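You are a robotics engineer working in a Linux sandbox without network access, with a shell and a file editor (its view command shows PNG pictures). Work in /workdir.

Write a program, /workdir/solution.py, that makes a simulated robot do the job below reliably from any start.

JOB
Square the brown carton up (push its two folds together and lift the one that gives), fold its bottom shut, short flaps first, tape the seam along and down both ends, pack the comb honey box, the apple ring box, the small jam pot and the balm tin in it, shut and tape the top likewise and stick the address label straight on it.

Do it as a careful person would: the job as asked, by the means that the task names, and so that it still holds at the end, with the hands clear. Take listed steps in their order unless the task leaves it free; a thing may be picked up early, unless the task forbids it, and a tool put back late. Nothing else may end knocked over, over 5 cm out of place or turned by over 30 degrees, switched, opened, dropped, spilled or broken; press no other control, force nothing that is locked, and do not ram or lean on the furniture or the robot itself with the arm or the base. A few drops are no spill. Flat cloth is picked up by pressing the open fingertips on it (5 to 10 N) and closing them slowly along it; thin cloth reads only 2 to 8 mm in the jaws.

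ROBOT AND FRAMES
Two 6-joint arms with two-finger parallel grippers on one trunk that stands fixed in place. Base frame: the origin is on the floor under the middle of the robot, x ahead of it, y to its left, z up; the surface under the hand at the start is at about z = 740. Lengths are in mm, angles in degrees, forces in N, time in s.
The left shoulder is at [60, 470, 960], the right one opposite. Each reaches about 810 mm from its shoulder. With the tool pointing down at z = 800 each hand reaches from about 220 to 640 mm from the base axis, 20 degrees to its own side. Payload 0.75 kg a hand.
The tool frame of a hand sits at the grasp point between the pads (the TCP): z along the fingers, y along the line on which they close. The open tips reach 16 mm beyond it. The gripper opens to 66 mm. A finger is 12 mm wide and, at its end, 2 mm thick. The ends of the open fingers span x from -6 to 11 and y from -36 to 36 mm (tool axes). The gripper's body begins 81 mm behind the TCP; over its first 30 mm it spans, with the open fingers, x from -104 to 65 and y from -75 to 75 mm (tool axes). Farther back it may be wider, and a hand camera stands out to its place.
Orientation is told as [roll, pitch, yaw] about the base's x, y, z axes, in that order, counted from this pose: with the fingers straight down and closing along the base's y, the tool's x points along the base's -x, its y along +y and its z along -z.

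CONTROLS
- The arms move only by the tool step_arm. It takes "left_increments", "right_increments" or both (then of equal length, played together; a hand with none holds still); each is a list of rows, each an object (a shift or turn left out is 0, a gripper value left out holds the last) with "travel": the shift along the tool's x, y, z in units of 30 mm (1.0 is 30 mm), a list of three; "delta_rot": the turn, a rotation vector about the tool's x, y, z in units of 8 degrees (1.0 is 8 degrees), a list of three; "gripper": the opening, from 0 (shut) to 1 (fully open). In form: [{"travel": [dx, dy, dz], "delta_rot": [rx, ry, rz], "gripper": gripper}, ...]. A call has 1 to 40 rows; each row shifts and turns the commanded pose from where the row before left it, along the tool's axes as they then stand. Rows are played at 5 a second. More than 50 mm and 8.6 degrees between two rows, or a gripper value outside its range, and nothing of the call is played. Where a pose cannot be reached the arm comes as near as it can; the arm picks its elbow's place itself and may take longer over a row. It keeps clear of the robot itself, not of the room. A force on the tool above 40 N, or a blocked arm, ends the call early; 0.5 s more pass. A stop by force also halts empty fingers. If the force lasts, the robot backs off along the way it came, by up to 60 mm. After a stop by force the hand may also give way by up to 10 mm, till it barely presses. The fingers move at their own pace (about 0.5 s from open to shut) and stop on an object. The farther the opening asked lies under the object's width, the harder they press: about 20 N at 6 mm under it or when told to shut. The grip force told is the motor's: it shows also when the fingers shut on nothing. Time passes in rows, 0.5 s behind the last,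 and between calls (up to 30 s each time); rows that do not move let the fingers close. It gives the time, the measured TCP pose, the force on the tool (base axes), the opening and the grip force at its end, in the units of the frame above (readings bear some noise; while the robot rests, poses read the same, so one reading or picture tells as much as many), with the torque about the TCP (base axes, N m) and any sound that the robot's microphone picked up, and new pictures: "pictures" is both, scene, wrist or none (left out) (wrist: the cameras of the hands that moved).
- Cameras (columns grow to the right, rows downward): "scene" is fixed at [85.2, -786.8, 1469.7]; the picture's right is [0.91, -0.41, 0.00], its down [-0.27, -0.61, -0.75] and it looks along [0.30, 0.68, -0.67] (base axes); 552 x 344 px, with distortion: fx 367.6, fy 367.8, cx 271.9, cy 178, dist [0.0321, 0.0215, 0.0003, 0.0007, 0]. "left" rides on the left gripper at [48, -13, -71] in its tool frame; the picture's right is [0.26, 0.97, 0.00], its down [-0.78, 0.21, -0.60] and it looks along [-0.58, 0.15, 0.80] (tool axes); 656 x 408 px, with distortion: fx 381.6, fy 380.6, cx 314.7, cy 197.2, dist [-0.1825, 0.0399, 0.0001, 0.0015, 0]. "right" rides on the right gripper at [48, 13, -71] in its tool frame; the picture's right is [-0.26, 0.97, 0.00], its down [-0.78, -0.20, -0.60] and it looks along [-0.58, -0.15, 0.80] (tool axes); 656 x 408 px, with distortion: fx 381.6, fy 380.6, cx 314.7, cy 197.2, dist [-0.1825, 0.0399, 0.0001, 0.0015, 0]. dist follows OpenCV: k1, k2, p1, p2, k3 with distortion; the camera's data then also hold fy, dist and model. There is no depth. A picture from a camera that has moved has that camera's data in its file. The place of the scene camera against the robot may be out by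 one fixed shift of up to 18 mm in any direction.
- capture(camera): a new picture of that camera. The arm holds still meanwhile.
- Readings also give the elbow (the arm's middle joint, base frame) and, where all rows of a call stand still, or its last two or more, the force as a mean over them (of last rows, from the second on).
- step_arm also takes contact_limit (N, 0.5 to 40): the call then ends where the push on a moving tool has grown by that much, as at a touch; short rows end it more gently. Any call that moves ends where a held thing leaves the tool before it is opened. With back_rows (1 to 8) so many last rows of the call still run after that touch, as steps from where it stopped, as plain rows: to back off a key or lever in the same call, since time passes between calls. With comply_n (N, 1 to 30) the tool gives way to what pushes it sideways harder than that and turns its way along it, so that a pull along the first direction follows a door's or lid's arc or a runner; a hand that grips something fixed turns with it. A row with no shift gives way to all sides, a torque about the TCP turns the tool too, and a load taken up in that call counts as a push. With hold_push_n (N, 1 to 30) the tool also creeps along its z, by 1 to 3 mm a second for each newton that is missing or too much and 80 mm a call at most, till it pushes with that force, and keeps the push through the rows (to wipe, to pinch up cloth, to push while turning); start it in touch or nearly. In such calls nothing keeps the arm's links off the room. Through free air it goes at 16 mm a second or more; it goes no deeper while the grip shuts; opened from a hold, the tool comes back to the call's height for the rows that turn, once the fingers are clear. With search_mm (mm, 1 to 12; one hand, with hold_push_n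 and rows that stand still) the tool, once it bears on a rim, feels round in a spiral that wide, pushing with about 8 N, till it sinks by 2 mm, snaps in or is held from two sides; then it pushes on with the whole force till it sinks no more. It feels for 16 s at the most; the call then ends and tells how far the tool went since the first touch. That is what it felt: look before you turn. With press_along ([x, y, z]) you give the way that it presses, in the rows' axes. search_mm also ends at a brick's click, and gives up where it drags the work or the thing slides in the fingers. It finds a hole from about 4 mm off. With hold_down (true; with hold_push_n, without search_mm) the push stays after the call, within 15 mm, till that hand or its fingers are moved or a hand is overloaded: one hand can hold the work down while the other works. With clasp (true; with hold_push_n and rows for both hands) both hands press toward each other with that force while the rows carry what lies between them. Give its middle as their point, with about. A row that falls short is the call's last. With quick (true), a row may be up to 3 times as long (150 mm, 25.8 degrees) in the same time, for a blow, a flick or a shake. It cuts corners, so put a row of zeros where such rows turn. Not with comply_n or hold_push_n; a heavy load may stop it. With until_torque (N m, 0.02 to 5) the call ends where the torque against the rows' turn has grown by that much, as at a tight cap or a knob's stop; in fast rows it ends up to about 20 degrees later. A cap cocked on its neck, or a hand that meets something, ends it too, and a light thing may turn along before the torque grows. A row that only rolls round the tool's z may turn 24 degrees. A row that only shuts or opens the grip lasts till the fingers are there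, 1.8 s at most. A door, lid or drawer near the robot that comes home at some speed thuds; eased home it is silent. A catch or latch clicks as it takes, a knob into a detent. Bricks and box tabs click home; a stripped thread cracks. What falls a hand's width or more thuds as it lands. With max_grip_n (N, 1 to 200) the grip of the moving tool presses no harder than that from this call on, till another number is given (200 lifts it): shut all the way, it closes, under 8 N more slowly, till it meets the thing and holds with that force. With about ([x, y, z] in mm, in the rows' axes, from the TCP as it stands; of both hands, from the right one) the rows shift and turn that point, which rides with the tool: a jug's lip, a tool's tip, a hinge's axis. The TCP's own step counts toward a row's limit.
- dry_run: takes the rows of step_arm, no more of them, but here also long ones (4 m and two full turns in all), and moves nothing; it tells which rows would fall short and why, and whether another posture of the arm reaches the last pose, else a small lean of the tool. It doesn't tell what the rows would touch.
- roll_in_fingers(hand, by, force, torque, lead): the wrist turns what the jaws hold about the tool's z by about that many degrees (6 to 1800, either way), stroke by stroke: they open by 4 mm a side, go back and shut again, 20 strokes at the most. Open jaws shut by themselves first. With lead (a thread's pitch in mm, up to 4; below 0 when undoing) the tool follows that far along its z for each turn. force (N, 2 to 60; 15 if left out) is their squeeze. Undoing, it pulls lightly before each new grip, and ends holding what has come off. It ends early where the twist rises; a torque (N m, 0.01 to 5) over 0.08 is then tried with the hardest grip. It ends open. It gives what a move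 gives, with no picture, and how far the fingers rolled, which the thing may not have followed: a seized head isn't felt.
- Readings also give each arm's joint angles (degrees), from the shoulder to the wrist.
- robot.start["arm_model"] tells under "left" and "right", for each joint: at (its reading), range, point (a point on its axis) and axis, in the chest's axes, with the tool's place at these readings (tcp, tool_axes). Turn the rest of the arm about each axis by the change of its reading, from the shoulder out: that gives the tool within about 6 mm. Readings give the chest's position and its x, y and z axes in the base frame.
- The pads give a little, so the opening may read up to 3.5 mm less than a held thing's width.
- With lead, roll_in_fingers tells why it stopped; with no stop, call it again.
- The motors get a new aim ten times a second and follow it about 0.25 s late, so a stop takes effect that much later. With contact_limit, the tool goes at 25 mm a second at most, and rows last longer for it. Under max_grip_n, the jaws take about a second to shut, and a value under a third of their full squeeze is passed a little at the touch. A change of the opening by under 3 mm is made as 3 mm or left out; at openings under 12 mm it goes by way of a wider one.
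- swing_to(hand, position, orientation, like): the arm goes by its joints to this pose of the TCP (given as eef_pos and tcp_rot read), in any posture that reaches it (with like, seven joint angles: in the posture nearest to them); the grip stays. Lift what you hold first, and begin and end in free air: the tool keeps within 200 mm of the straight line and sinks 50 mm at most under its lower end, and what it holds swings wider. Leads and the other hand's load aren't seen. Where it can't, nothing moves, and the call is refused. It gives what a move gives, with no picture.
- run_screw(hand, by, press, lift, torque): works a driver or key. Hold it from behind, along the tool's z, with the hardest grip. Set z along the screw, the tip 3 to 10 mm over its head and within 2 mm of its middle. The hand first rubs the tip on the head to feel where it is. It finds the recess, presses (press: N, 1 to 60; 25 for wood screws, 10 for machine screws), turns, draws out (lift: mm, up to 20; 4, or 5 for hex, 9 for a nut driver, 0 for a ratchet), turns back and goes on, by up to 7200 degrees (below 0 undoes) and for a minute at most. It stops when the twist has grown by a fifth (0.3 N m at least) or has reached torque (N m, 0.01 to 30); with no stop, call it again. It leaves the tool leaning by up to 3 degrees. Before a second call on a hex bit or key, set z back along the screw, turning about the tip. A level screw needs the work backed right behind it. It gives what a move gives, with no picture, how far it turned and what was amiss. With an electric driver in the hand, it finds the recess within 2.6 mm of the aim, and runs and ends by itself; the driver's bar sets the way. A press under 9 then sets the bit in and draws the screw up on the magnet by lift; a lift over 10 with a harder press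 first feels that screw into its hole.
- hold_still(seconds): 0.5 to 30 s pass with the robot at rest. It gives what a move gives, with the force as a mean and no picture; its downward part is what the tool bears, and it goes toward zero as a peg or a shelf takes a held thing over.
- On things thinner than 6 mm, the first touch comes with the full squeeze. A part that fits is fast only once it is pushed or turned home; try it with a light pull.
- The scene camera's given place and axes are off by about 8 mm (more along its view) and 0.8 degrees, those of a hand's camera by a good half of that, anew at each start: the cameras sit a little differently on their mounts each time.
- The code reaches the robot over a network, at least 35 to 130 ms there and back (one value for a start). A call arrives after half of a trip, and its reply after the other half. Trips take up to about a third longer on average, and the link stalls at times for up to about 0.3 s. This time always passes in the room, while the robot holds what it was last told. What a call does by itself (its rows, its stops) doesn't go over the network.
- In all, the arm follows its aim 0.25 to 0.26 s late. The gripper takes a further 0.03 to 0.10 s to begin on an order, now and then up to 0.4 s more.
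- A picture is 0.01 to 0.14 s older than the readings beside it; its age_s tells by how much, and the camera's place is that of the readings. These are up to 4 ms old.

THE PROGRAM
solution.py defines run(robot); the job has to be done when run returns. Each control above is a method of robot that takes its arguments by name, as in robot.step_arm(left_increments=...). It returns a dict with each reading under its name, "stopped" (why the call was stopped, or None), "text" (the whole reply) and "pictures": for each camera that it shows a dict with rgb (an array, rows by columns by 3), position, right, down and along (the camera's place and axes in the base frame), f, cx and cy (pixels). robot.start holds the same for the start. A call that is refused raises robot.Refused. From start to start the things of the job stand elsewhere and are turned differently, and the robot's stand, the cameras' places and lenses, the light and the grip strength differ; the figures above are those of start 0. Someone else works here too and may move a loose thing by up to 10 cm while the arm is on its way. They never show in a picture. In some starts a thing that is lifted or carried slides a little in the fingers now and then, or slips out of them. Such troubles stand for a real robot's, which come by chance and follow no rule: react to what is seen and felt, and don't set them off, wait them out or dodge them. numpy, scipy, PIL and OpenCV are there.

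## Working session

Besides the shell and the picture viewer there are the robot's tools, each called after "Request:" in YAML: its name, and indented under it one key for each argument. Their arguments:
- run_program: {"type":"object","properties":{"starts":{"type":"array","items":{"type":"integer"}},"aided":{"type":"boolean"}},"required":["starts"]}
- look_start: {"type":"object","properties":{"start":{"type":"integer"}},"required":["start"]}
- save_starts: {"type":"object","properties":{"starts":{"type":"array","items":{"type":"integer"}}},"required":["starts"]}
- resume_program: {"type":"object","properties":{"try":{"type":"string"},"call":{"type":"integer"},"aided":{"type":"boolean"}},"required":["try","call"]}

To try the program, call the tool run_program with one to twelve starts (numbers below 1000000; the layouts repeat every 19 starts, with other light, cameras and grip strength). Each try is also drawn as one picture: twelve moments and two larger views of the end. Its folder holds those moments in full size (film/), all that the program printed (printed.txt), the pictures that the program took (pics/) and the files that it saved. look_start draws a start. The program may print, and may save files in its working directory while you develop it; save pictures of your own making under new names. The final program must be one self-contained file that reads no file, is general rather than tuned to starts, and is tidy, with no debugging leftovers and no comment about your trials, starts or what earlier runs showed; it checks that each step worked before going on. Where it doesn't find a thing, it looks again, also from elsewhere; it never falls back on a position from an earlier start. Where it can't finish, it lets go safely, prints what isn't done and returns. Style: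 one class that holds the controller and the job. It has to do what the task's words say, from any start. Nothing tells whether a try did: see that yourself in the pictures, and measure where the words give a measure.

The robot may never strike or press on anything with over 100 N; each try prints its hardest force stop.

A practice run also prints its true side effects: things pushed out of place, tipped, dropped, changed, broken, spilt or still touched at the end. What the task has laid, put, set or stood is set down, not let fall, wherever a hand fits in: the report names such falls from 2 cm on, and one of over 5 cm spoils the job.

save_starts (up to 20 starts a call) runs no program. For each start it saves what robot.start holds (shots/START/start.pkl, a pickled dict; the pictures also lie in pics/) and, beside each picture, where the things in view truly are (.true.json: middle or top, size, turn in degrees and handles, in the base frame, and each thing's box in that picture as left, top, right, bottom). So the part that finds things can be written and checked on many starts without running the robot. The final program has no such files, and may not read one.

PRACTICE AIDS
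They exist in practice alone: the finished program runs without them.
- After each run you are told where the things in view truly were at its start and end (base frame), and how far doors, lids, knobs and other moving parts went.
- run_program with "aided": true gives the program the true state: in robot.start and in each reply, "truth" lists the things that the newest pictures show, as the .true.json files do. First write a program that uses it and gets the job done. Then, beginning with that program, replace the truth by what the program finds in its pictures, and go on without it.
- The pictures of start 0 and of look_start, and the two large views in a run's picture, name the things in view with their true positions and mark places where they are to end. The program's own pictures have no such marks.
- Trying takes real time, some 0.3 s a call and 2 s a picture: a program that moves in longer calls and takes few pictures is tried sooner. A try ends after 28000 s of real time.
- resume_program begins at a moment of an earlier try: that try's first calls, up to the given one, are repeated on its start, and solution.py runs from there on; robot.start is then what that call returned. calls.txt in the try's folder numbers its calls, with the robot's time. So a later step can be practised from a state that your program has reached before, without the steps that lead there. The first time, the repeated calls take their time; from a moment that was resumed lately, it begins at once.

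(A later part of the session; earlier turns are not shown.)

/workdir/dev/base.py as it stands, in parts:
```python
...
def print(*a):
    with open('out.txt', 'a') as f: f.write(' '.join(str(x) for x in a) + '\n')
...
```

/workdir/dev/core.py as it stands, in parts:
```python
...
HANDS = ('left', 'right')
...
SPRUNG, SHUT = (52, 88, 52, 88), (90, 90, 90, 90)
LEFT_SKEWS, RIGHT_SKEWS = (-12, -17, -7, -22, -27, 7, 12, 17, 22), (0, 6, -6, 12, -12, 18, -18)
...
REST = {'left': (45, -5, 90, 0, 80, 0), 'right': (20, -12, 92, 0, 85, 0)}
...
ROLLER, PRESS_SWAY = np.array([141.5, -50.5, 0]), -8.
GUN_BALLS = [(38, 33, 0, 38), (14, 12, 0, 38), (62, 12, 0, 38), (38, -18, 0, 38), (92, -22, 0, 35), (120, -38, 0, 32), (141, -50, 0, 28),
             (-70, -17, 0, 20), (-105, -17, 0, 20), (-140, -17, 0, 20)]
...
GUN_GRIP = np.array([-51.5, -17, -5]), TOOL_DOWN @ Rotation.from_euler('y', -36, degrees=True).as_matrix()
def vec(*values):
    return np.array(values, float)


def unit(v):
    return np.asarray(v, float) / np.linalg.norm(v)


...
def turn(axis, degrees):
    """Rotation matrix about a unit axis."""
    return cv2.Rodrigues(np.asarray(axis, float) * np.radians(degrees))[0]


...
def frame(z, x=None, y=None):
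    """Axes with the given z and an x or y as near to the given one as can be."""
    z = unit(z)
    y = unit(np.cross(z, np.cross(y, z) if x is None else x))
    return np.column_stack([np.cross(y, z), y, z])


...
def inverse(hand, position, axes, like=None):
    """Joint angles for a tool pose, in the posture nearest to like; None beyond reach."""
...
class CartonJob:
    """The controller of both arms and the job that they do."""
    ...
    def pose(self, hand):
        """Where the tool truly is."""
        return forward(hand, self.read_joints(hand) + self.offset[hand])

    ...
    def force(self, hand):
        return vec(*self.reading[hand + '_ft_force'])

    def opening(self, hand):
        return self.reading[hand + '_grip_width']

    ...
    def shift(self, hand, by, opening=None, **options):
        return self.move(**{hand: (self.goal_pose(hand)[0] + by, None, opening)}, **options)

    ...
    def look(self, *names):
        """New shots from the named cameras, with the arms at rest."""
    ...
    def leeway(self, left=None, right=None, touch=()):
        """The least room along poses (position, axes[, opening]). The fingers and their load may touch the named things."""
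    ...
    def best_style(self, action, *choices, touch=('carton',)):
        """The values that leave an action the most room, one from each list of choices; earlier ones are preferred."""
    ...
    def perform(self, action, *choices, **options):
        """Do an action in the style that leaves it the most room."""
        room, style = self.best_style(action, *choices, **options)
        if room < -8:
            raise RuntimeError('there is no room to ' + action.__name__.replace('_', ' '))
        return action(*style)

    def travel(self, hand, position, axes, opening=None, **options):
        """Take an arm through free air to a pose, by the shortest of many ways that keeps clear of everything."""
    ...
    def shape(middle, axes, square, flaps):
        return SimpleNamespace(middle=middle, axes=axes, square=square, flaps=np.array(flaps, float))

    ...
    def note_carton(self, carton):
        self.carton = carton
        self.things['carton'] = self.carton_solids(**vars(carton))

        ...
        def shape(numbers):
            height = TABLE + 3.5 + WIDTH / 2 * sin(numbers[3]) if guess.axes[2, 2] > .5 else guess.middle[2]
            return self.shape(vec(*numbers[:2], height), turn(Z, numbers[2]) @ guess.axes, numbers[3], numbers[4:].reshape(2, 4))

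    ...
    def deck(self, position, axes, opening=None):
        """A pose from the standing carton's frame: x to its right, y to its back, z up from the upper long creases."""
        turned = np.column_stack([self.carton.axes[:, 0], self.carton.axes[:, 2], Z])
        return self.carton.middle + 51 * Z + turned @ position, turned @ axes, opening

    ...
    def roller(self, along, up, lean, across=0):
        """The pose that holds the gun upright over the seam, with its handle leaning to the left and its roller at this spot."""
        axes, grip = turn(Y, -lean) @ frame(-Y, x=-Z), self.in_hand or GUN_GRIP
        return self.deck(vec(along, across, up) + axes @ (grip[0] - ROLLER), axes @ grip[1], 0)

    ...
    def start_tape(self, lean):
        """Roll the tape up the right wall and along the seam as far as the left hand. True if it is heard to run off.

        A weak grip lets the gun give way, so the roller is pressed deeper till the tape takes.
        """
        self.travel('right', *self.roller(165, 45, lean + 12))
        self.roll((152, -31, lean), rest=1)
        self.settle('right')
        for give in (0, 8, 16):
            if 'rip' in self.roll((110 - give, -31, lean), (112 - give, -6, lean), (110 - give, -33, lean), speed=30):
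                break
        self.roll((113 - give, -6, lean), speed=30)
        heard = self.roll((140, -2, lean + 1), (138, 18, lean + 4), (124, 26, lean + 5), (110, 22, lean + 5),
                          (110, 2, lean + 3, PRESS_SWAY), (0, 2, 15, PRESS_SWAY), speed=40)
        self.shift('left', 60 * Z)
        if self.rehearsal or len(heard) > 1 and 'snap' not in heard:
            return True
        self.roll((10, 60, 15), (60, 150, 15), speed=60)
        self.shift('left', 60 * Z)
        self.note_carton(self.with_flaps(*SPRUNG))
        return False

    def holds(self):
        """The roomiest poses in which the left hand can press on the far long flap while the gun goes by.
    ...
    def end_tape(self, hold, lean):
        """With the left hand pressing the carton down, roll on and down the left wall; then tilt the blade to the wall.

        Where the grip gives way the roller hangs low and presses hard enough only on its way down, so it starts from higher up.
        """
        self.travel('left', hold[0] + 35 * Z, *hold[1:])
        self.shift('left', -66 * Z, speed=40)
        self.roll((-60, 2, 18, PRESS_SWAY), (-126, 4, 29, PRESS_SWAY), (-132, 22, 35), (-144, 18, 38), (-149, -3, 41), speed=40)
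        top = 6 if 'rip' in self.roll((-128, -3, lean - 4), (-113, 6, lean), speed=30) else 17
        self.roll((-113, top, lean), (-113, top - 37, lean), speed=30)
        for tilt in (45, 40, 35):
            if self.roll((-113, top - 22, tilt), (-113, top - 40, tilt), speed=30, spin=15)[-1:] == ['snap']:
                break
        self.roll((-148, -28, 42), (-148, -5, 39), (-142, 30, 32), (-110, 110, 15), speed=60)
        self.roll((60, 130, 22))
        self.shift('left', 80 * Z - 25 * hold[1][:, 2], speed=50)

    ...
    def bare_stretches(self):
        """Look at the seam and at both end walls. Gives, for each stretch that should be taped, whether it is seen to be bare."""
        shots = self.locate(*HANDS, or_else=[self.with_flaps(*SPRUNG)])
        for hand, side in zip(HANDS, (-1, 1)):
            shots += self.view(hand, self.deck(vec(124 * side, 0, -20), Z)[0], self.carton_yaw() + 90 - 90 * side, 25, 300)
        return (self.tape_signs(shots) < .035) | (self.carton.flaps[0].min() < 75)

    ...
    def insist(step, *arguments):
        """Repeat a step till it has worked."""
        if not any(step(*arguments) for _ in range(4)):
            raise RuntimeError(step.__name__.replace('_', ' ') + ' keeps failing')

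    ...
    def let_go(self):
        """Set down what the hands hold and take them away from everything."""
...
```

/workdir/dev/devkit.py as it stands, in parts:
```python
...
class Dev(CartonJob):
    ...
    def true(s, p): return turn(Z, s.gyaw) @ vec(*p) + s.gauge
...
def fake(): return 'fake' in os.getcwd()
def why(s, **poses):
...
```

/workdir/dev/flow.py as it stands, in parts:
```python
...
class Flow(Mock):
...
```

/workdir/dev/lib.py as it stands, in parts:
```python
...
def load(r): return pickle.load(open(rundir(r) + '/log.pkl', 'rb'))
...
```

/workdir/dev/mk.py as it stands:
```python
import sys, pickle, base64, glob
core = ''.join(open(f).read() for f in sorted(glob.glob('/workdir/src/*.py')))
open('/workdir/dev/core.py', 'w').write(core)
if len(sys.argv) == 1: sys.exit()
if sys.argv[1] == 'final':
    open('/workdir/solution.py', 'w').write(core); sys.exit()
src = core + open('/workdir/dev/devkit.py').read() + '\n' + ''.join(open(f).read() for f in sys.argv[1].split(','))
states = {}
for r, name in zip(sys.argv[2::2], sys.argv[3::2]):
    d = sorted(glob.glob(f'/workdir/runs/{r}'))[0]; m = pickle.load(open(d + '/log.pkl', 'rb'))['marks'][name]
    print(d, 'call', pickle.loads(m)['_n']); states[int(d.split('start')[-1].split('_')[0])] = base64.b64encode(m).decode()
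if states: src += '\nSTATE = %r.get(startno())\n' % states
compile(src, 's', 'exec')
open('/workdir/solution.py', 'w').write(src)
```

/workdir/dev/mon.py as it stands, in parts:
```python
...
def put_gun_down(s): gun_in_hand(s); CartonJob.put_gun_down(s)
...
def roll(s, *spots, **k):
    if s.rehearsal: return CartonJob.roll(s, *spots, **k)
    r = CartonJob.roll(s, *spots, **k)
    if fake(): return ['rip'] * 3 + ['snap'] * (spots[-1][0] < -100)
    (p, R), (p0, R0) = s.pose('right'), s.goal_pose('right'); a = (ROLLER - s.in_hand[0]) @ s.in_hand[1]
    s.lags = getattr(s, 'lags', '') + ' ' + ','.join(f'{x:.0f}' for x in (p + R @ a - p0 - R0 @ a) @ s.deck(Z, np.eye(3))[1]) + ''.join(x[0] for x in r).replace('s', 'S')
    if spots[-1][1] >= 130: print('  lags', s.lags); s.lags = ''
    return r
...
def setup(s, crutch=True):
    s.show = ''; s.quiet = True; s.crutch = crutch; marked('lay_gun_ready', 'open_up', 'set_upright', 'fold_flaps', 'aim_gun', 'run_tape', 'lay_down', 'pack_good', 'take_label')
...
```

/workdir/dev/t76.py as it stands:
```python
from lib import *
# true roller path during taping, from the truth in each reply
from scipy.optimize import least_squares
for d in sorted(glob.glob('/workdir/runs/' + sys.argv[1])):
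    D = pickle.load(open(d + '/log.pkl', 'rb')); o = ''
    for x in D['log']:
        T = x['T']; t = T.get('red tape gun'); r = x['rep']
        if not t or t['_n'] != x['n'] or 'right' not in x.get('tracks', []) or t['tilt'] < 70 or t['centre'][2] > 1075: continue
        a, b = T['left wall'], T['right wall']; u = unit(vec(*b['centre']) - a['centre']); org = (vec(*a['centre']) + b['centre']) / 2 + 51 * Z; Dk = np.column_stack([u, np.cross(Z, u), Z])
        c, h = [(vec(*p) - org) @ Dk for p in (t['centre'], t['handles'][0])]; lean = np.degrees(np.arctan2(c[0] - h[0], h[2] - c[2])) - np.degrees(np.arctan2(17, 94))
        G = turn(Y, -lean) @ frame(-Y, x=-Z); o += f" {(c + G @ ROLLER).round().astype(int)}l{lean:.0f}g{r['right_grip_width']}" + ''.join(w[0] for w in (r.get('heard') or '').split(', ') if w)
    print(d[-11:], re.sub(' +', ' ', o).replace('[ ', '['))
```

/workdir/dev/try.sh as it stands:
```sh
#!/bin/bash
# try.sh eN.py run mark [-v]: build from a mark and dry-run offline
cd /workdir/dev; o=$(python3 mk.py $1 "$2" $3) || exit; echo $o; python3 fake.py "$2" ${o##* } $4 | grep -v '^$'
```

```bash
cd /workdir; for k in 42 74 52 122; do echo "== $k"; grep -v "^  File\|^    " runs/073_start$k/out.txt | grep -n "tape \|lags\|aim\|reach\|mark\|FAILED\|gun in" | head -24; done; sed -n 118,150p runs/073_start42/calls.txt | cut -c1-200
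```

```text
== 42
2:  #16 find tape gun 0.54 [414 -434 17] err [-3 1 2]
3:  #25 find tape gun 0.81 [405 -607 15] err [-5 1 -1]
22:  #117 reach [369 -203] -69 56
23:  #118 find tape gun 0.85 [405 -607 15] err [-5 1 -1]
24:  #120 find tape gun 0.50 [469 -569 -164] err [59 39 -0]
26:  gun in hand [5 -2 -0] [-89 -19 1] g 21.8 
27:  #129 aim [-2 1 -3] [-1 -2 -1] seen [61 5 99] true [60 4 98] [53 90 51 90]
28:== aim_gun #129 364s cpu40
29:  lags -2,1,1 12,3,6 14,4,6r 10,0,-0r 9,8,13rrr -2,-2,-2rrr -7,-2,-5 -5,-2,-3 -4,-1,-4 -3,-1,-3 -4,-1,-2 -1,-1,-5 -2,1,1S
30:  gun in hand [16 -7 -6] [-77 -17 5] g 22.8 
32:== run_tape #162 464s cpu43
34:  tape 11 31 32 32 32 32 32 32 32 31 31 31 0 -0 25 23
35:  #167 reach [363 -197] -68 56
36:  #168 find tape gun 0.93 [419 -603 15] err [-6 1 -0]
37:  #170 find tape gun 0.48 [484 -567 -164] err [59 37 1]
39:  gun in hand [4 -1 -2] [-89 -18 1] g 21.8 
40:  #181 aim [-2 2 1] [-1 -2 -0] seen [59 6 97] true [61 8 97] [90 90 90 90]
41:== aim_gun2 #181 520s cpu48
42:  lags 0,1,2 12,2,5 13,3,6 15,4,7rr 10,1,3r 8,7,13rrr -3,-0,0rrr -7,-1,-4 -6,-1,-2 -9,5,7SrS -1,-1,-3 -2,1,-1
43:  gun in hand [7 -3 -2] [-88 -18 2] g 22.0 
47:  tape 31 32 32 32 32 32 32 32 32 31 31 32 0 32 25 24
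48:  #218 reach [363 -195] -68 54
49:  #219 find tape gun 0.93 [427 -604 14] err [-5 1 -0]
50:  #221 find tape gun 0.49 [492 -568 -165] err [60 37 1]
== 74
18:  #108 reach [367 -188] -71 44
19:  #111 find tape gun 0.51 [516 -596 -172] err [61 28 0]
21:  gun in hand [2 -1 -3] [-91 -17 3] g 21.8 
22:  #121 aim [-2 2 10] [-0 -4 1] seen [52 23 100] true [58 25 95] [54 90 51 90]
23:== aim_gun #121 361s cpu70
24:  lags -4,1,2 12,1,4r 9,-1,0 6,7,14rrr -2,-2,-0rrr -10,-1,-10 -7,0,11SrS -8,2,13 -9,1,12 -8,3,14 -2,-0,-0 -3,0,3
25:  gun in hand [10 -1 -11] [-84 -15 -7] g 22.0 
27:== run_tape #153 452s cpu73
29:  tape 1 30 31 32 32 32 32 32 31 31 31 33 0 30 28 25
30:  #158 reach [366 -186] -70 44
31:  #161 find tape gun 0.51 [527 -599 -172] err [62 28 2]
33:  gun in hand [3 -0 -5] [-90 -18 2] g 21.8 
34:  #171 aim [2 2 9] [0 -3 1] seen [53 19 106] true [57 19 102] [90 90 90 90]
35:== aim_gun2 #171 507s cpu79
36:  lags -1,2,5 13,1,4r 9,-3,0 7,7,14rrr -1,-2,2rrr -8,-4,-4 -8,-3,-2 -7,2,12S -1,-1,0rS -4,1,2
37:  gun in hand [7 -1 -8] [-87 -15 -5] g 22.0 
41:  tape 2 30 31 32 32 32 32 32 31 31 31 34 1 29 27 25
42:  #205 reach [365 -187] -71 43
43:  #208 find tape gun 0.51 [534 -604 -174] err [62 26 0]
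45:  gun in hand [2 -1 -5] [-92 -17 2] g 21.8 
47:  #220 LOST tape gun
48:  #220 aim False []
49:== aim_gun3 #220 654s cpu90
50:  #223 find tape gun 0.50 [492 -668 127] err [52 -5 -77]
== 52
18:  #123 reach [374 -203] -68 58
19:  #126 find tape gun 0.51 [443 -631 -168] err [68 31 6]
21:  gun in hand [-3 -1 -3] [-97 -17 1] g 21.8 
22:  #136 aim [2 0 6] [-1 -5 -0] seen [57 24 105] true [60 25 103] [52 90 51 90]
23:== aim_gun #136 419s cpu70
24:  lags -3,3,5 12,3,6r 7,1,2 6,9,15rrr -3,2,2rrr -7,-1,2r -19,6,21 -12,11,34 -10,15,35 -6,8,8SrS -2,2,2 -3,3,1
25:  gun in hand [-1 3 -6] [-95 -12 -7] g 21.8 
27:== run_tape #167 516s cpu72
29:  tape 31 31 32 32 32 32 32 32 31 31 31 31 33 32 22 21
31:  #177 find tape gun 0.51 [448 -639 -170] err [68 30 4]
33:  gun in hand [-2 -1 -4] [-96 -18 1] g 21.8 
37:GAME FAILED 1 there is no room to turn gun over
== 122
3:  #16 find tape gun 0.51 [501 -507 5] err [3 0 2]
4:  #24 find tape gun 0.76 [383 -634 6] err [5 0 1]
19:  #104 reach [370 -202] -71 51
20:  #105 find tape gun 0.81 [383 -634 6] err [5 0 1]
21:  #107 find tape gun 0.44 [447 -609 -172] err [69 25 3]
23:  gun in hand [-5 -0 -3] [-99 -17 0] g 21.6 
24:  #119 aim [0 -0 2] [-0 -1 -1] seen [61 5 101] true [60 4 101] [54 90 51 90]
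25:== aim_gun #119 346s cpu41
26:  lags -3,1,2 18,2,5rr 12,-0,-0 6,7,13rrr -3,-0,-1rrr -12,-2,-7r -11,-2,-4 -11,-1,-4S -1,-2,-3 -4,-0,-2
27:  gun in hand [3 -4 2] [-92 -16 5] g 22.4 
29:== run_tape #147 434s cpu43
31:  tape 27 29 30 30 31 31 32 31 31 31 31 31 35 0 23 21
32:  #152 reach [369 -202] -71 51
33:  #153 find tape gun 0.80 [389 -634 6] err [5 2 -0]
34:  #155 find tape gun 0.44 [454 -608 -172] err [70 28 2]
36:  gun in hand [-6 -1 -2] [-99 -17 0] g 21.6 
37:  #165 aim [1 0 1] [0 -1 -1] seen [63 2 101] true [63 3 100] [90 90 90 90]
38:== aim_gun2 #165 491s cpu49
39:  lags -1,1,2 16,3,6rr 10,-1,-0 4,8,13rrr -4,-1,-0rrr -19,-3,-10r -18,-4,-6rr -16,-0,6rS -3,-2,-4 -6,0,-1
40:  gun in hand [-0 -1 3] [-93 -18 5] g 21.6 
43:  #192 LOST tape gun
46:  tape 28 29 30 31 31 31 32 31 31 31 30 31 36 36 23 21
48:  #200 find tape gun 0.75 [443 -634 -15] err [5 1 1]
49:  #202 find tape gun 0.44 [515 -630 166] err [77 5 2]
118 334.7 s step_arm
119 340.0 s step_arm
120 340.8 s step_arm
121 344.2 s step_arm
122 345.4 s step_arm
123 347.4 s step_arm
124 349.2 s step_arm
125 351.7 s step_arm
126 352.5 s step_arm
127 361.1 s step_arm
128 363.6 s step_arm
129 363.8 s capture
130 368.1 s step_arm
131 369.2 s step_arm
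132 372.3 s step_arm
133 374.2 s step_arm
134 376.0 s step_arm
135 377.2 s step_arm
136 381.8 s step_arm
137 385.2 s step_arm
138 387.2 s step_arm
139 393.8 s step_arm
140 395.4 s step_arm
141 402.7 s step_arm
142 405.5 s step_arm
143 413.2 s step_arm
144 415.2 s step_arm
145 418.0 s step_arm
146 421.2 s step_arm
147 424.1 s step_arm
148 426.9 s step_arm
149 432.7 s step_arm
150 434.7 s step_arm
```

```bash
cd /workdir/dev; python3 t76.py "073_start74" | cut -c1-1800; python3 t76.py "073_start42" | cut -c1-1800; python3 t76.py "073_start122" | cut -c1-1500; python3 - <<'E'
from lib import *
D=pickle.load(open('/workdir/runs/073_start74/log.pkl','rb'))
print(D['marks'].keys())
for x in D['log'][120:154]:
    r=x['rep']; print(x['n'], x['call'], x['kw'], r.get('heard'), r['right_grip_width'], r['right_grasp_force'], r['right_ft_force'], x['T']['red tape gun']['_n'])
E
```

```text
073_start74  [154 -2 -33]l13g21.8 [158 -4 -34]l13g21.8 [159 -3 -33]l13g21.8 [160 -3 -35]l13g21.8 [137 -1 -33]l18g22.0r [136 -2 -10]l17g22.0 [-142 -1 -6]l41g21.8rrr [-135 -3 -21]l40g23.6 [-136 -5 -28]l39g23.8srs [-135 -3 -28]l36g23.8 [-140 -4 -27]l30g23.8 [-139 -4 -23]l26g23.8 [158 -3 -30]l13g21.8 [159 -3 -32]l13g21.8 [158 -4 -34]l13g21.8 [136 -3 -32]l18g22.0r [137 -4 -9]l17g22.0 [-141 -6 -3]l42g21.8rrr [-135 -10 -20]l44g23.9 [-135 -10 -43]l45g23.9 [-136 -8 -28]l36g23.6s [156 -2 -31]l13g21.8 [157 -4 -37]l13g21.8 [156 -4 -35]l13g21.8 [154 -2 -33]l13g21.8 [137 0 -32]l18g22.1rr [136 -2 -8]l17g22.1 [-143 -4 -5]l41g21.8rrr [-136 -8 -16]l42g23.2 [-134 -8 -41]l43g23.6 [-136 -6 -40]l37g23.6s [307 -219 -73]l-106g66.1t [306 -222 -72]l-106g66.1 [306 -223 -72]l-106g66.1 [305 -225 -72]l-106g66.1 [304 -228 -72]l-106g66.1 [302 -230 -72]l-106g66.1 [302 -231 -72]l-106g66.1 [303 -231 -72]l-106g66.1 [303 -231 -72]l-106g66.1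 [303 -232 -72]l-106g66.1 [304 -231 -72]l-106g21.8 [296 -246 -69]l-107g0.0 [296 -247 -72]l-106g0.0 [292 -252 -71]l-107g0.0 [293 -252 -71]l-107g0.0 [294 -252 -71]l-107g65.9 [293 -254 -71]l-107g65.9 [291 -256 -71]l-107g65.9 [290 -257 -71]l-107g65.9 [290 -257 -71]l-107g65.9 [290 -259 -71]l-107g65.9 [290 -258 -71]l-107g65.9 [294 -256 -71]l-107g24.7 [295 -127 -74]l-8g21.8 [245 -47 -79]l-3g21.8 [271 -104 16]l-104g21.8 [248 -78 -143]l-58g66.1 [247 -78 -144]l-57g66.1 [247 -77 -146]l-56g66.1 [247 -77 -146]l-56g66.1 [247 -77 -146]l-56g66.1 [247 -77 -146]l-56g66.1 [247 -77 -146]l-56g66.1 [247 -77 -146]l-56g66.1 [248 -80 -140]l-59g66.1 [248 -80 -139]l-59g0.0 [248 -80 -139]l-59g65.9 [130 33 -187]l-35g65.9
073_start42  [149 1 -30]l15g21.8 [149 0 -31]l15g21.8 [137 2 -26]l22g22.8 [138 3 -25]l25g23.2r [137 2 -4]l24g23.4r [-147 2 -14]l40g21.8rrr [-135 1 -26]l44g23.9 [-135 1 -53]l44g24.2 [-137 2 -53]l35g24.2 [-141 3 -51]l30g24.2 [-143 2 -48]l25g24.2 [155 0 -28]l16g21.8 [154 -1 -31]l16g21.8 [137 1 -26]l22g22.4 [136 1 -25]l24g23.0 [137 1 -21]l26g23.5rr [-148 -7 -4]l40g21.8rrr [-136 -9 -16]l45g23.7 [-135 -8 -41]l45g23.8 [-135 -6 -28]l38g23.1srs [150 0 -29]l15g21.8 [150 0 -32]l15g21.8 [137 1 -26]l22g22.7 [136 2 -25]l24g23.2r [137 1 -2]l24g23.2 [-152 -5 -6]l40g21.8rrr [-136 -7 -15]l45g23.2 [-134 -8 -42]l46g23.4 [-135 -6 -28]l39g22.8srs [237 -81 -94]l-21g21.8 [229 -15 -113]l-8g21.8 [148 -20 -70]l-107g21.8 [148 -20 -70]l-107g21.8 [147 -20 -70]l-107g65.7 [147 -20 -70]l-107g65.7 [147 -20 -70]l-107g65.7 [147 -20 -70]l-107g65.7 [147 -20 -70]l-107g65.7 [147 -20 -70]l-107g65.7 [147 -20 -69]l-108g22.3 [266 -111 -84]l-10g21.8 [251 -101 -83]l-11g21.8 [150 -38 -79]l-103g21.8 [150 -38 -79]l-103g21.8 [156 -39 -70]l-107g65.9 [156 -39 -70]l-107g65.9 [156 -39 -70]l-107g65.9 [156 -39 -70]l-107g65.9 [156 -39 -70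]l-107g65.9 [156 -39 -70]l-107g65.9 [156 -39 -70]l-107g65.9 [157 -40 -69]l-108g22.3 [159 -72 -66]l-109g0.0 [159 -72 -66]l-109g0.0 [157 -76 -66]l-109g0.0 [156 -77 -66]l-109g0.0 [161 -80 -54]l-115g65.9 [161 -80 -54]l-115g65.9 [161 -80 -54]l-115g65.9 [161 -80 -54]l-115g65.9 [161 -80 -54]l-115g65.9 [161 -80 -54]l-115g65.9 [161 -80 -54]l-115g65.9 [161 -80 -54]l-115g65.9 [161 -80 -54]l-115g65.9 [161 -79 -56]l-114g22.3 [268 -150 -94]l-6g21.8 [251 -101 -89]l-11g21.8 [147 -33 -74]l-105g21.8 [147 -33 -74]l-105g21.8 [152 -34 -70]l-107g65.9 [152 -34 -70]l-107g65.9 [152 -34 -70]l-107g65.9 [152 -34 -70]l-107g65.9 [152 -34 -70]l-107g65.9 [152 -34 -70]l-107g65.9 [152 -34 -70]l-107g65.9 [151 -34 -69]l-107g22.4
73_start122  [147 0 -30]l15g21.6 [151 -1 -32]l15g21.6 [136 1 -30]l19g22.0rr [135 1 -10]l18g22.0 [-151 0 -6]l40g21.6rrr [-135 -5 -13]l47g22.4r [-136 -6 -47]l47g22.4 [-138 -4 -48]l38g22.4s [150 -1 -30]l15g21.6 [152 -1 -32]l16g21.6 [135 -1 -30]l19g22.0rr [137 -3 -10]l19g22.0 [-149 -2 -5]l41g21.6rrr [-135 0 -4]l51g21.6r [-136 -2 -39]l51g21.6rr [-137 -2 -30]l43g21.6rs [304 -157 -48]l-7g21.6
dict_keys(['lay_gun_ready', 'open_up', 'set_upright', 'square_carton', 'set_upright2', 'fold_flaps', 'aim_gun', 'run_tape', 'aim_gun2', 'run_tape2', 'aim_gun3', 'aim_gun4', 'aim_gun5', 'run_tape3', 'lay_gun_ready2'])
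120 step_arm {'pictures': 'wrist', 'left_increments': 9} None 21.8 24.9 [4.5, 6.0, 1.8] 120Traceback (most recent call last):
  File "<stdin>", line 5, in <module>
KeyError: 'right_grip_width'
```

```bash
cd /workdir/dev; cat t84.py; cat mock.py | head -60
```

```text
from flow import *
def one(a):
    k, mid, yaw, z = a; cv2.setNumThreads(1)
    s = Flow(k); s.note_carton(s.shape(vec(*mid, z), turn(Z, yaw) @ turn(X, -90), 90, [SHUT, [0] * 4])); s.goal = {h: vec(*REST[h]) for h in HANDS}
    s.things.pop('tape gun'); s.in_hand = GUN_GRIP[0] + (-1, 1, -2), turn(vec(-1, -3, -1), 1) @ GUN_GRIP[1]; s.load['right'] = [(*(vec(*ball[:3]) - GUN_GRIP[0]) @ GUN_GRIP[1], ball[3]) for ball in GUN_BALLS]
    s.goal['right'] = inverse('right', *s.roller(0, 2, 15)[:2]); s.reading['right_grip_width'] = 22
    r, st = s.best_style(s.end_tape, s.holds(), (54, 51, 48, 45)); return f'{a} room {r:.0f} lean {st[1]} {s.attempt(s.end_tape, *st)}'
for o in Pool(2).imap(one, [(k, m, y, z) for k, z in ((8, 876), (9, 793)) for m in ((375, -203), (368, -179), (385, -175), (360, -170), (360, -220), (390, -225)) for y in (-73, -65)]): print(o, flush=True)
from lib import *
import traceback
class Mock(CartonJob):
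    """records joint tracks, no robot"""
    def __init__(s):
        s.load = {h: [] for h in HANDS}; s.stand = s.boxes([block(*part) for part in STAND]); s.in_hand = GUN_GRIP
        s.offset = {h: np.zeros(6) for h in HANDS}; s.goal = {h: vec(*REST[h]) for h in HANDS}; s.reading = {h + '_grip_width': 66 for h in HANDS}; s.things = {}; s.rec = []; s.tag = ''; s.jump = True; s.rehearsal = None; s.goods = {}
    def read_joints(s, h): return s.goal[h]
    def settle(s, *a, **k): pass
    def mark(s, n): pass
    def travel(s, h, p, R, opening=None, **k):
        if not s.jump: return super().travel(h, p, R, opening, **k)
        q = inverse(h, p, R)
        if joint_margin(q) < 0: raise RuntimeError(f'{h} cannot reach {p.round()}')
        return s.play({h: [(q, opening)]})
    def play(s, tracks, **k):
        if s.rehearsal: return s.rehearse_rows(tracks)
        line = next((f.name for f in traceback.extract_stack()[::-1] if f.name not in ('play', 'move', 'move_both', 'travel', 'shift', 'grip', 'move_joints', 'roll')), 0)
        for step in zip(*tracks.values()):
            for h, (q, o) in zip(tracks, step):
                s.goal[h] = q
                if o is not None: s.reading[h + '_grip_width'] = o
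            s.rec.append((line, dict(s.goal), {h: s.opening(h) for h in HANDS}, list(tracks), {h: list(s.load[h]) for h in HANDS}, dict(s.things)))
        return True
    def worst(s, every=2):
        W = {}; keep = s.load
        for line, Q, O, moved, load, things in s.rec[::every]:
            s.load = load; B = {h: s.arm_balls(h, Q[h], O[h]) for h in HANDS}; a, b = B.values()
            v = {'apart': (np.linalg.norm(a[:, None, :3] - b[None, :, :3], axis=2) - a[:, 3:] - b[:, 3]).min() - 20}
            for h in moved:
                q = Q[h]; c = h[0]; v.update({c + 'lim': joint_margin(q) - 3, c + 'q3': q[2] - 22, c + 'q5': q[4] - 10, c + 'stand': s.gap(B[h], s.stand) - 38, c + 'table': (B[h][8:21, 2] - B[h][8:21, 3]).min() - TABLE - 5})
                for n, so in things.items():
                    if n != 'carton': v[c + n[:9]] = s.gap(B[h], s.boxes(so))
            for k, x in v.items():
                if k not in W or x < W[k][0]: W[k] = (x, line)
        s.load = keep; s.rec = []
        return ' '.join(f'{k}={x:.0f}@{l}' for k, (x, l) in sorted(W.items(), key=lambda i: i[1][0]) if x < 15)
    def attempt(s, f, *a):
        try: f(*a); return s.worst()
        except RuntimeError as e:
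            s.rec = []; return 'FAIL ' + str(e) + ' @' + str([f.lineno for f in traceback.extract_tb(e.__traceback__)][1:3])
def standing(c, yaw, dz, flaps=0):
    s = Mock(); s.note_carton(s.shape(vec(*c, dz - 51), turn(Z, yaw) @ turn(X, -90), 90, [[flaps] * 4, [0 if dz > 900 else 90] * 4])); return s
from lay import layouts
LAY = layouts()
def furnish(s, k, skip=()):
    for n, t in LAY[k].items():
        if n in ('comb honey box', 'apple ring box', 'small jam pot', 'balm tin', 'label feeder', 'red tape gun', 'address label', 'leaflet') and n not in skip:
            h = vec(*t['size']) / 2 + .5; s.things[n] = [vec(*t['centre']) + block(*[(-a, a) for a in h]) @ turn(Z, t['yaw']).T]
            if n == 'leaflet': s.things[n] = [vec(*t['centre']) + block((-210, 210), (-20, 0), (-160, 165)) @ (turn(Z, t['yaw']) @ turn(X, -33)).T]
            if n == 'red tape gun': del s.things[n]; s.things['tape gun'] = [vec(*t['centre']) + b @ turn(Z, t['yaw']).T for b in (block((-17, 93), (-48, 63), (-29, 31)), block((93, 154), (-63, 5), (-29, 29)), block((-154, -17), (-30, -4), (-29, 20)))]
    return s
def why(s, h, p):
    q = inverse(h, *p[:2])
    if q is None: return 'far'
    b = s.arm_balls(h, q, p[2] if len(p) > 2 and p[2] is not None else 66)
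    v = dict(lim=joint_margin(q) - 3, q3=q[2] - 22, q5=q[4] - 10, stand=s.gap(b, s.stand) - 38, table=(b[8:21, 2] - b[8:21, 3]).min() - TABLE - 5)
    for k, so in s.things.items():
        g = [s.gap(x[None], s.boxes(so)) for x in b]; v[f'{k[:9]}#{np.argmin(g)}'] = min(g)
    return ' '.join(f'{k}={x:.0f}' for k, x in sorted(v.items(), key=lambda i: i[1]) if x < 15)
```

```bash
cd /workdir/dev; cat > t87.py <<'E'
from flow import *
def one(a):
    k, mid, yaw, z = a; cv2.setNumThreads(1)
    s = Flow(k); s.note_carton(s.shape(vec(*mid, z), turn(Z, yaw) @ turn(X, -90), 90, [SHUT, [0] * 4])); s.goal = {h: vec(*REST[h]) for h in HANDS}
    s.things.pop('tape gun'); s.in_hand = GUN_GRIP[0] + (-1, 1, -2), turn(vec(-1, -3, -1), 1) @ GUN_GRIP[1]; s.load['right'] = [(*(vec(*ball[:3]) - GUN_GRIP[0]) @ GUN_GRIP[1], ball[3]) for ball in GUN_BALLS]
    s.reading['right_grip_width'] = 22; o = ''
    for spot in ((-113, 6, 54), (-113, -31, 54), (-106, 8, 62), (-106, -28, 62), (-100, 12, 68), (-100, -24, 68), (-95, 15, 74), (-95, -20, 74)):
        p = s.roller(*spot); q = inverse('right', *p[:2])
        o += f" |{spot[2]}: " + ('far' if q is None else f"{s.leeway(right=p, touch=['carton']):.0f} " + (why(s, 'right', p).split() + [''])[1][:9])
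    return f'{a[1:]} {o}'
for o in Pool(2).imap(one, [(k, m, y, z) for k, z in ((8, 876), (9, 793)) for m in ((375, -203), (368, -185), (360, -220), (390, -225)) for y in (-73, -65)]): print(o, flush=True)
E
python3 t87.py
```

```text
((375, -203), -73, 876)  |54: 12 q3=12 |54: 19  |62: 1 q3=1 |62: 11 lim=11 |68: far |68: 5 q3=5 |74: far |74: far
((375, -203), -65, 876)  |54: 27  |54: 31  |62: 22  |62: 25  |68: 19  |68: 21  |74: 16  |74: 17 
((368, -185), -73, 876)  |54: far |54: 6 q3=6 |62: far |62: far |68: far |68: far |74: far |74: far
((368, -185), -65, 876)  |54: 23  |54: 26  |62: 18  |62: 20  |68: 14 lim=14 |68: 16  |74: 11 lim=11 |74: 11 lim=11
((360, -220), -73, 876)  |54: 24  |54: 25  |62: 18  |62: 19  |68: 14 lim=14 |68: 14 lim=14 |74: 10 lim=10 |74: 9 lim=9
((360, -220), -65, 876)  |54: 30  |54: 33  |62: 26  |62: 29  |68: 23  |68: 24  |74: 20  |74: 21 
((390, -225), -73, 876)  |54: 23  |54: 26  |62: 18  |62: 19  |68: 14 lim=14 |68: 15 lim=15 |74: 10 lim=10 |74: 10 lim=10
((390, -225), -65, 876)  |54: 29  |54: 35  |62: 26  |62: 30  |68: 23  |68: 26  |74: 20  |74: 22 
((375, -203), -73, 793)  |54: 18  |54: 16  |62: 10 lim=10 |62: 8 lim=8 |68: 4 lim=4 |68: 2 lim=2 |74: -3 lim=-3 |74: -6 lim=-6
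((375, -203), -65, 793)  |54: 28  |54: 26  |62: 22  |62: 19  |68: 17  |68: 14 lim=14 |74: 13 lim=13 |74: 10 lim=10
((368, -185), -73, 793)  |54: 12 lim=12 |54: 11 lim=11 |62: 0 q3=0 |62: 0 lim=0 |68: far |68: far |74: far |74: far
((368, -185), -65, 793)  |54: 24  |54: 22  |62: 18  |62: 15 lim=15 |68: 13 lim=13 |68: 10 lim=10 |74: 8 lim=8 |74: 5 lim=5
((360, -220), -73, 793)  |54: 23  |54: 21  |62: 16  |62: 14 lim=14 |68: 11 lim=11 |68: 8 lim=8 |74: 6 lim=6 |74: 3 lim=3
((360, -220), -65, 793)  |54: 32  |54: 29  |62: 26  |62: 22  |68: 21  |68: 18  |74: 17  |74: 10 stand=10
((390, -225), -73, 793)  |54: 24  |54: 21  |62: 17  |62: 14 lim=14 |68: 12 lim=12 |68: 9 lim=9 |74: 7 lim=7 |74: 4 lim=4
((390, -225), -65, 793)  |54: 32  |54: 30  |62: 26  |62: 23  |68: 22  |68: 19  |74: 18  |74: 14 lim=14
```

```bash
cd /workdir/dev; cat > e46.py <<'E'
def troller(s):
    T = s.T; t = T['red tape gun']; a, b = T['left wall'], T['right wall']; u = unit(vec(*b['centre']) - a['centre']); org = (vec(*a['centre']) + b['centre']) / 2 + 51 * Z; Dk = np.column_stack([u, np.cross(Z, u), Z])
    c, h = [(vec(*p) - org) @ Dk for p in (t['centre'], t['handles'][0])]; lean = np.degrees(np.arctan2(c[0] - h[0], h[2] - c[2])) - np.degrees(np.arctan2(17, 94))
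    return c + turn(Y, -lean) @ frame(-Y, x=-Z) @ ROLLER, lean, (s.true(org) - s.deck(0 * Z, Z)[0]) @ s.deck(Z, np.eye(3))[1]
def R(s, *spots, **k):
    try: r = CartonJob.roll(s, *spots, **{'speed': 30, 'spin': 15, **k})
    except RuntimeError: print('  ', spots[-1], 'far'); return []
    if fake(): return []
    if s.T['red tape gun']['_n'] != s.robot.n: s.look('scene')
    p, lean, cm = troller(s); (tp, tR), (o, D) = s.pose('right'), s.deck(0 * Z, np.eye(3))[:2]; g = (tp - o) @ D
    rig = (tp + tR @ ((ROLLER - s.in_hand[0]) @ s.in_hand[1]) - o) @ D; arm = np.linalg.norm((rig - g)[::2])
    print('  ', spots[-1], 'true', p.round(), f"l{lean:.0f} g{s.opening('right')}", 'rigid', rig.round(), f'est {g[2] - np.sqrt(arm ** 2 - (g[0] + 136.5) ** 2):.0f}', 'F', (s.force('right') @ D).round(), 'cm', cm[:2].round(), ''.join(x[0] for x in r).replace('s', 'S')); return r
def toend(s):
    s.perform(s.hold_seam, LEFT_SKEWS); print('start', s.perform(s.start_tape, (12, 16, 8, 4)))
    hold = s.best_style(s.end_tape, s.holds(), (54, 51, 48, 45))[1][0]
    s.travel('left', hold[0] + 35 * Z, *hold[1:]); s.shift('left', -66 * Z, speed=40)
    R(s, (-60, 2, 18, PRESS_SWAY), speed=40); R(s, (-105, 3, 26, PRESS_SWAY), speed=40); R(s, (-126, 4, 29, PRESS_SWAY), speed=40); R(s, (-132, 22, 35), (-144, 18, 38), (-149, -3, 41), speed=40); return hold
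def away(s, hold):
    s.roll((-148, -28, 42), (-148, -5, 39), (-142, 30, 32), (-110, 110, 15), speed=60); s.roll((60, 130, 22)); s.shift('left', 80 * Z - 25 * hold[1][:, 2], speed=50); s.put_gun_down(); s.bare_stretches()
def cutit(s, a, u, lean):
    for tilt in range(lean - 8, 30, -5):
        if R(s, (a - (lean - tilt) * (a + 113) / max(1, lean - 45), u - 2 * min(lean - tilt, 10) * (a > -112), tilt))[-1:] == ['snap']: break
def exp(s):
    setup(s, False); hold = toend(s); print('A')
    for spot in ((-128, -8, 50), (-113, -5, 54), (-111, 0, 58), (-108, 4, 62), (-105, 8, 66), (-102, 12, 70)):
        if s.leeway(right=s.roller(*spot), touch=['carton']) > -3: R(s, spot); a, u, lean = spot
    for d in (8, 16, 4, -8, -20): R(s, (a, u + d, lean))
    cutit(s, a, u - 20, lean); away(s, hold)
    s.insist(s.aim_gun); hold = toend(s); print('B')
    for u in (-2, 6, -14): R(s, (-140, u - 4, 47)); R(s, (-113, u, 54), speed=140, spin=40)
    print('C')
    R(s, (-140, -8, 50))
    for spot in ((-136, -8, 58), (-130, -6, 64), (-122, -4, 68), (-116, 0, 68), (-110, 6, 68), (-104, 12, 68)):
        if s.leeway(right=s.roller(*spot), touch=['carton']) > -3: R(s, spot); a, u, lean = spot
    for d in (8, -8, -20): R(s, (a, u + d, lean))
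    cutit(s, a, u - 20, lean); away(s, hold); s.let_go()
E
./try.sh mon.py,e46.py 073_start42 aim_gun | tail -50
```

```text
/workdir/runs/073_start42 call 129
start True
A
  tape 100 100 100 100 100 100 100 100 100 100 100 100 100 100 100 100
== aim_gun #193 514s cpu6
start True
B
C
  tape 100 100 100 100 100 100 100 100 100 100 100 100 100 100 100 100
```

```bash
cd /workdir/dev; python3 mk.py mon.py,e46.py 073_start42 aim_gun 073_start122 aim_gun 073_start52 aim_gun 073_start74 aim_gun
```

```text
/workdir/runs/073_start42 call 129
/workdir/runs/073_start122 call 119
/workdir/runs/073_start52 call 136
/workdir/runs/073_start74 call 121
```

Request:
resume_program:
  try: "073_start42"
  call: 129
  aided: true

```text
start 42: the program ran to its end; ended at 688 s after 127 calls; force stops 0; side effects: none; picture: runs/074_start42/film.png
truly, at the start (base frame, mm): brown carton middle [353.0, -30.0, 742.0], turned -80.0 degrees; comb honey box middle [284.0, 190.0, 755.0], turned -106.0 degrees; brown carton inside top [309.0, -38.0, 828.0], turned -80.0 degrees; apple ring box middle [388.0, 170.0, 758.0], turned -43.0 degrees; small jam pot middle [535.0, 312.0, 759.0], turned 150.0 degrees; balm tin middle [410.0, 352.0, 753.0], turned -178.0 degrees; address label middle [568.0, 189.0, 815.0], turned -88.0 degrees; brown carton left wall middle [347.0, 4.0, 749.0], turned to 2.0 degrees (shut 90.0, open 0.0); brown carton left bottom flap middle [259.0, -12.0, 749.0], turned to 0.0 degrees (shut 90.0, open 0.0); brown carton left top flap middle [436.0, 20.0, 749.0], turned to 0.0 degrees (shut 90.0, open 0.0); brown carton front bottom flap middle [261.0, -47.0, 742.0], turned to 0.0 degrees (shut 90.0, open 0.0); brown carton front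 top flap middle [446.0, -14.0, 742.0], turned to 0.0 degrees (shut 90.0, open 0.0); brown carton back wall middle [383.0, -198.0, 752.0], turned to 178.0 degrees (shut 90.0, open 0.0); brown carton back bottom flap middle [291.0, -214.0, 752.0], turned to 0.0 degrees (shut 90.0, open 0.0); brown carton back top flap middle [476.0, -181.0, 752.0], turned to 0.0 degrees (shut 90.0, open 0.0); brown carton right wall middle [390.0, -232.0, 745.0], turned to 2.0 degrees (shut 90.0, open 0.0)
truly, at the end (base frame, mm): brown carton middle [288.0, -230.0, 876.0], turned -68.0 degrees; comb honey box middle [284.0, 190.0, 755.0], turned -106.0 degrees; brown carton inside top [368.0, -197.0, 921.0], turned -68.0 degrees; apple ring box middle [388.0, 170.0, 758.0], turned -43.0 degrees; small jam pot middle [535.0, 312.0, 759.0], turned 150.0 degrees; balm tin middle [410.0, 352.0, 753.0], turned -178.0 degrees; address label middle [568.0, 189.0, 815.0], turned -88.0 degrees; brown carton right bottom flap middle [398.0, -271.0, 923.0], turned to 89.8 degrees (shut 90.0, open 0.0); brown carton front bottom flap middle [328.0, -214.0, 927.0], turned to 90.1 degrees (shut 90.0, open 0.0); brown carton right wall middle [414.0, -311.0, 876.0], turned to 89.4 degrees (shut 90.0, open 0.0); brown carton back bottom flap middle [409.0, -182.0, 927.0], turned to 90.1 degrees (shut 90.0, open 0.0); brown carton left bottom flap middle [339.0, -125.0, 923.0], turned to 89.8 degrees (shut 90.0, open 0.0); brown carton back wall middle [449.0, -166.0, 876.0], turned to 90.6 degrees (shut 90.0, open 0.0); brown carton right top flap middle [414.0, -311.0, 787.0], turned to 0.1 degrees (shut 90.0, open 0.0); brown carton left wall middle [323.0, -85.0, 876.0], turned to 89.4 degrees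 (shut 90.0, open 0.0); brown carton front top flap middle [288.0, -230.0, 783.0], turned to 0.3 degrees (shut 90.0, open 0.0)
truly, parts that move: brown carton left wall turns from 90 (shut) to 0 (open) degrees: 2 at the start, 2 to 135 on the way, 89.4 at the end; brown carton left bottom flap turns from 90 (shut) to 0 (open) degrees: 0 at the start, 0 to 96.4 on the way, 89.8 at the end; brown carton left top flap turns from 90 (shut) to 0 (open) degrees: 0 at the start, -0.1 to 0 on the way, -0.1 at the end; brown carton front bottom flap turns from 90 (shut) to 0 (open) degrees: 0 at the start, -0.3 to 90.3 on the way, 90.1 at the end; brown carton front top flap turns from 90 (shut) to 0 (open) degrees: 0 at the start, -2.4 to 3.9 on the way, 0.3 at the end; brown carton back wall turns from 90 (shut) to 0 (open) degrees: 178 at the start, 45 to 178 on the way, 90.6 at the end; brown carton back bottom flap turns from 90 (shut) to 0 (open) degrees: 0 at the start, -2.2 to 90.3 on the way, 90.1 at the end; brown carton back top flap turns from 90 (shut) to 0 (open) degrees: 0 at the start, -1.1 to 2.9 on the way, 0.3 at the end
```

```bash
cd /workdir; d=$(ls -d runs/* | tail -1); echo $d; grep -v "^  File\|^    " $d/out.txt | cut -c1-170
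```

```text
runs/074_start42
start True
   (-60, 2, 18, -8.0) true [-48 -5 14] l20 g22.0 rigid [-53 -1 16] est 20 F [8 -4 2] cm [1 -0] rr
   (-105, 3, 26, -8.0) true [-93 -4 14] l28 g22.0 rigid [-98 -2 15] est 8 F [10 -5 -1] cm [1 -0] r
   (-126, 4, 29, -8.0) true [-113 -5 14] l31 g22.0 rigid [-119 -4 14] est 9 F [10 -4 -2] cm [1 -0] r
   (-149, -3, 41) true [-147 3 -13] l39 g21.8 rigid [-150 -2 -3] est 5 F [16 -7 -9] cm [0 -1] 
A
   (-128, -8, 50) true [-135 2 -23] l45 g22.3 rigid [-134 -1 -8] est -10 F [-0 -1 -2] cm [0 -1] 
   (-113, -5, 54) true [-135 0 -37] l44 g24.1 rigid [-119 -3 -10] est -24 F [-5 1 -0] cm [0 -1] 
   (-111, 0, 58) true [-135 1 -37] l46 g24.5 rigid [-117 -2 -5] est -23 F [15 -7 -6] cm [0 -1] 
   (-108, 4, 62) true [-136 -1 -38] l48 g25.1 rigid [-115 -2 -1] est -23 F [16 -7 -6] cm [0 -1] 
   (-105, 8, 66) true [-136 -3 -42] l50 g25.9 rigid [-112 -2 2] est -25 F [14 -6 -6] cm [0 -1] 
   (-102, 12, 70) true [-137 -5 -46] l52 g26.7 rigid [-110 -1 5] est -28 F [16 -6 -6] cm [0 -1] Sr
   (-102, 20, 70) true [-138 -5 -41] l51 g26.7 rigid [-110 -2 11] est -23 F [16 -7 -8] cm [1 -1] 
   (-102, 28, 70) true [-138 -5 -35] l51 g26.9 rigid [-109 -1 18] est -16 F [7 -4 -6] cm [1 -1] 
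   (-102, 16, 70) true [-139 -6 -40] l51 g27.2 rigid [-109 -2 13] est -22 F [-8 2 -2] cm [1 -1] r
   (-102, 4, 70) true [-138 -5 -49] l51 g27.2 rigid [-108 -2 4] est -31 F [-3 1 0] cm [1 -1] 
   (-102, -8, 70) true [-138 -5 -68] l51 g27.2 rigid [-109 -2 -14] est -49 F [-6 1 -1] cm [1 -1] 
   (-105.52, -24, 62) true [-141 -4 -78] l45 g27.2 rigid [-106 -1 -28] est -59 F [-15 7 -6] cm [1 -1] 
   (-107.72, -28, 57) true [-149 -4 -79] l40 g27.2 rigid [-109 -1 -32] est -56 F [-17 7 -5] cm [1 -1] 
   (-109.92, -28, 52) true [-156 -3 -74] l35 g27.2 rigid [-112 -1 -31] est -49 F [-17 7 -4] cm [1 -1] 
   (-112.12, -28, 47) true [-158 -3 -70] l31 g26.9 rigid [-113 -1 -32] est -47 F [-16 7 -4] cm [1 -1] 
   (-114.32, -28, 42) true [-159 -2 -64] l27 g26.0 rigid [-116 -2 -31] est -42 F [-13 7 -4] cm [1 -1] 
   (-116.52, -28, 37) true [-156 -0 -59] l24 g25.5 rigid [-118 -0 -30] est -38 F [-12 7 -3] cm [1 -1] 
   (-118.72, -28, 32) true [-158 -1 -55] l20 g25.3 rigid [-121 -2 -30] est -35 F [-11 5 -3] cm [1 -1] 
  lags -2,2,2 12,2,5 13,4,6r 10,0,1 7,8,13rrr -1,-1,-1S -2,0,1
  gun in hand [19 -5 -7] [-74 -18 6] g 22.4 
  keeps [20 -0 -27] [-66 -18 10]
#180 carton [363 -196] y-67 sq90 246/314 205/308
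  tape 11 30 32 31 32 32 33 33 32 31 31 31 0 32 25 23
  #183 find tape gun 0.93 [422 -602 15] err [-6 1 -0]
  #185 find tape gun 0.49 [488 -565 -164] err [60 38 1]
  keeps [4 -2 -2] [-89 -18 1]
  gun in hand [4 -1 -3] [-89 -18 1] g 21.8 
  #196 aim [-3 2 1] [-1 -2 -0] seen [59 7 96] true [59 7 97] [90 90 90 90]
== aim_gun #196 534s cpu9
start True
   (-60, 2, 18, -8.0) true [-49 -12 14] l20 g21.8 rigid [-53 -2 14] est 20 F [8 -4 -1] cm [1 2] rr
   (-105, 3, 26, -8.0) true [-96 -13 13] l28 g21.8 rigid [-100 -4 14] est 7 F [9 -5 -3] cm [1 2] r
   (-126, 4, 29, -8.0) true [-117 -14 14] l31 g21.8 rigid [-121 -5 14] est 9 F [11 -6 -4] cm [1 2] r
   (-149, -3, 41) true [-151 -8 -5] l40 g21.8 rigid [-151 -2 -3] est 6 F [16 -8 -9] cm [1 2] 
B
   (-140, -6, 47) true [-142 -7 -8] l46 g21.8 rigid [-142 -1 -6] est -2 F [16 -5 -9] cm [1 2] 
   (-113, -2, 54) true [-136 -10 -22] l46 g23.2 rigid [-120 -1 -6] est -19 F [-2 0 -1] cm [2 2] 
   (-140, 2, 47) true [-160 -10 -18] l40 g23.4 rigid [-142 -3 -2] est 3 F [5 -3 -7] cm [2 2] 
   (-113, 6, 54) true [-135 -11 -17] l46 g23.7 rigid [-117 -2 2] est -14 F [-5 2 -2] cm [2 2] 
   (-140, -18, 47) true [-161 -10 -40] l40 g23.7 rigid [-141 -3 -23] est -19 F [-5 2 -6] cm [2 2] 
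   (-113, -14, 54) true [-136 -10 -33] l45 g23.7 rigid [-117 -2 -14] est -30 F [-3 1 0] cm [2 2] 
C
   (-140, -8, 50) true [-162 -9 -27] l42 g23.7 rigid [-141 -3 -9] est -5 F [15 -7 -7] cm [2 3] 
   (-136, -8, 58) true [-154 -9 -27] l50 g23.7 rigid [-137 -1 -8] est -8 F [17 -6 -6] cm [2 3] 
   (-130, -6, 64) true [-147 -9 -30] l56 g23.7 rigid [-131 -2 -8] est -15 F [-5 2 -1] cm [2 3] 
   (-122, -4, 68) true [-137 -10 -33] l60 g23.7 rigid [-122 -4 -10] est -30 F [15 -7 -5] cm [2 3] 
   (-116, 0, 68) true [-135 -11 -27] l59 g23.8 rigid [-121 -2 -6] est -26 F [-25 9 -4] cm [2 3] 
   (-110, 6, 68) true [-137 -11 -29] l57 g24.4 rigid [-117 -1 -1] est -25 F [-6 2 -7] cm [2 3] 
   (-104, 12, 68) true [-135 -12 -28] l55 g25.2 rigid [-111 -1 6] est -25 F [-24 8 -3] cm [2 3] 
   (-104, 20, 68) true [-137 -12 -22] l54 g25.2 rigid [-111 -2 12] est -19 F [-3 1 -9] cm [2 3] 
   (-104, 4, 68) true [-138 -14 -39] l54 g25.3 rigid [-110 -1 -2] est -34 F [-19 6 -2] cm [2 3] 
   (-104, -8, 68) true [-138 -14 -48] l54 g25.3 rigid [-110 -1 -12] est -43 F [-8 1 -1] cm [2 3] 
   (-107.1304347826087, -24, 60) true [-140 -13 -60] l47 g25.5 rigid [-109 -2 -27] est -54 F [-17 8 -5] cm [2 3] 
   (-109.08695652173913, -28, 55) true [-145 -13 -61] l42 g25.5 rigid [-110 -1 -30] est -51 F [-18 8 -4] cm [2 3] 
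   (-111.04347826086956, -28, 50) true [-150 -12 -58] l37 g25.5 rigid [-113 -1 -30] est -47 F [-16 7 -4] cm [2 3] 
   (-113.0, -28, 45) true [-153 -12 -55] l32 g25.5 rigid [-115 -1 -30] est -43 F [-14 8 -2] cm [2 3] 
   (-114.95652173913044, -28, 40) true [-155 -11 -51] l28 g25.3 rigid [-116 -2 -30] est -40 F [-14 7 -2] cm [2 3] 
   (-116.91304347826087, -28, 35) true [-155 -9 -48] l24 g24.8 rigid [-119 -1 -30] est -37 F [-12 5 -3] cm [2 3] 
  lags -2,0,2 12,3,4 13,2,5r 9,-0,1 6,7,12rrr -2,-2,-2S -3,-1,1
  gun in hand [10 -8 -1] [-84 -17 3] g 23.1 
  keeps [12 -2 -2] [-82 -18 1]
#250 carton [365 -197] y-68 sq90 291/332 228/331
  tape 31 31 32 32 32 32 33 32 32 31 31 32 1 32 25 24
```

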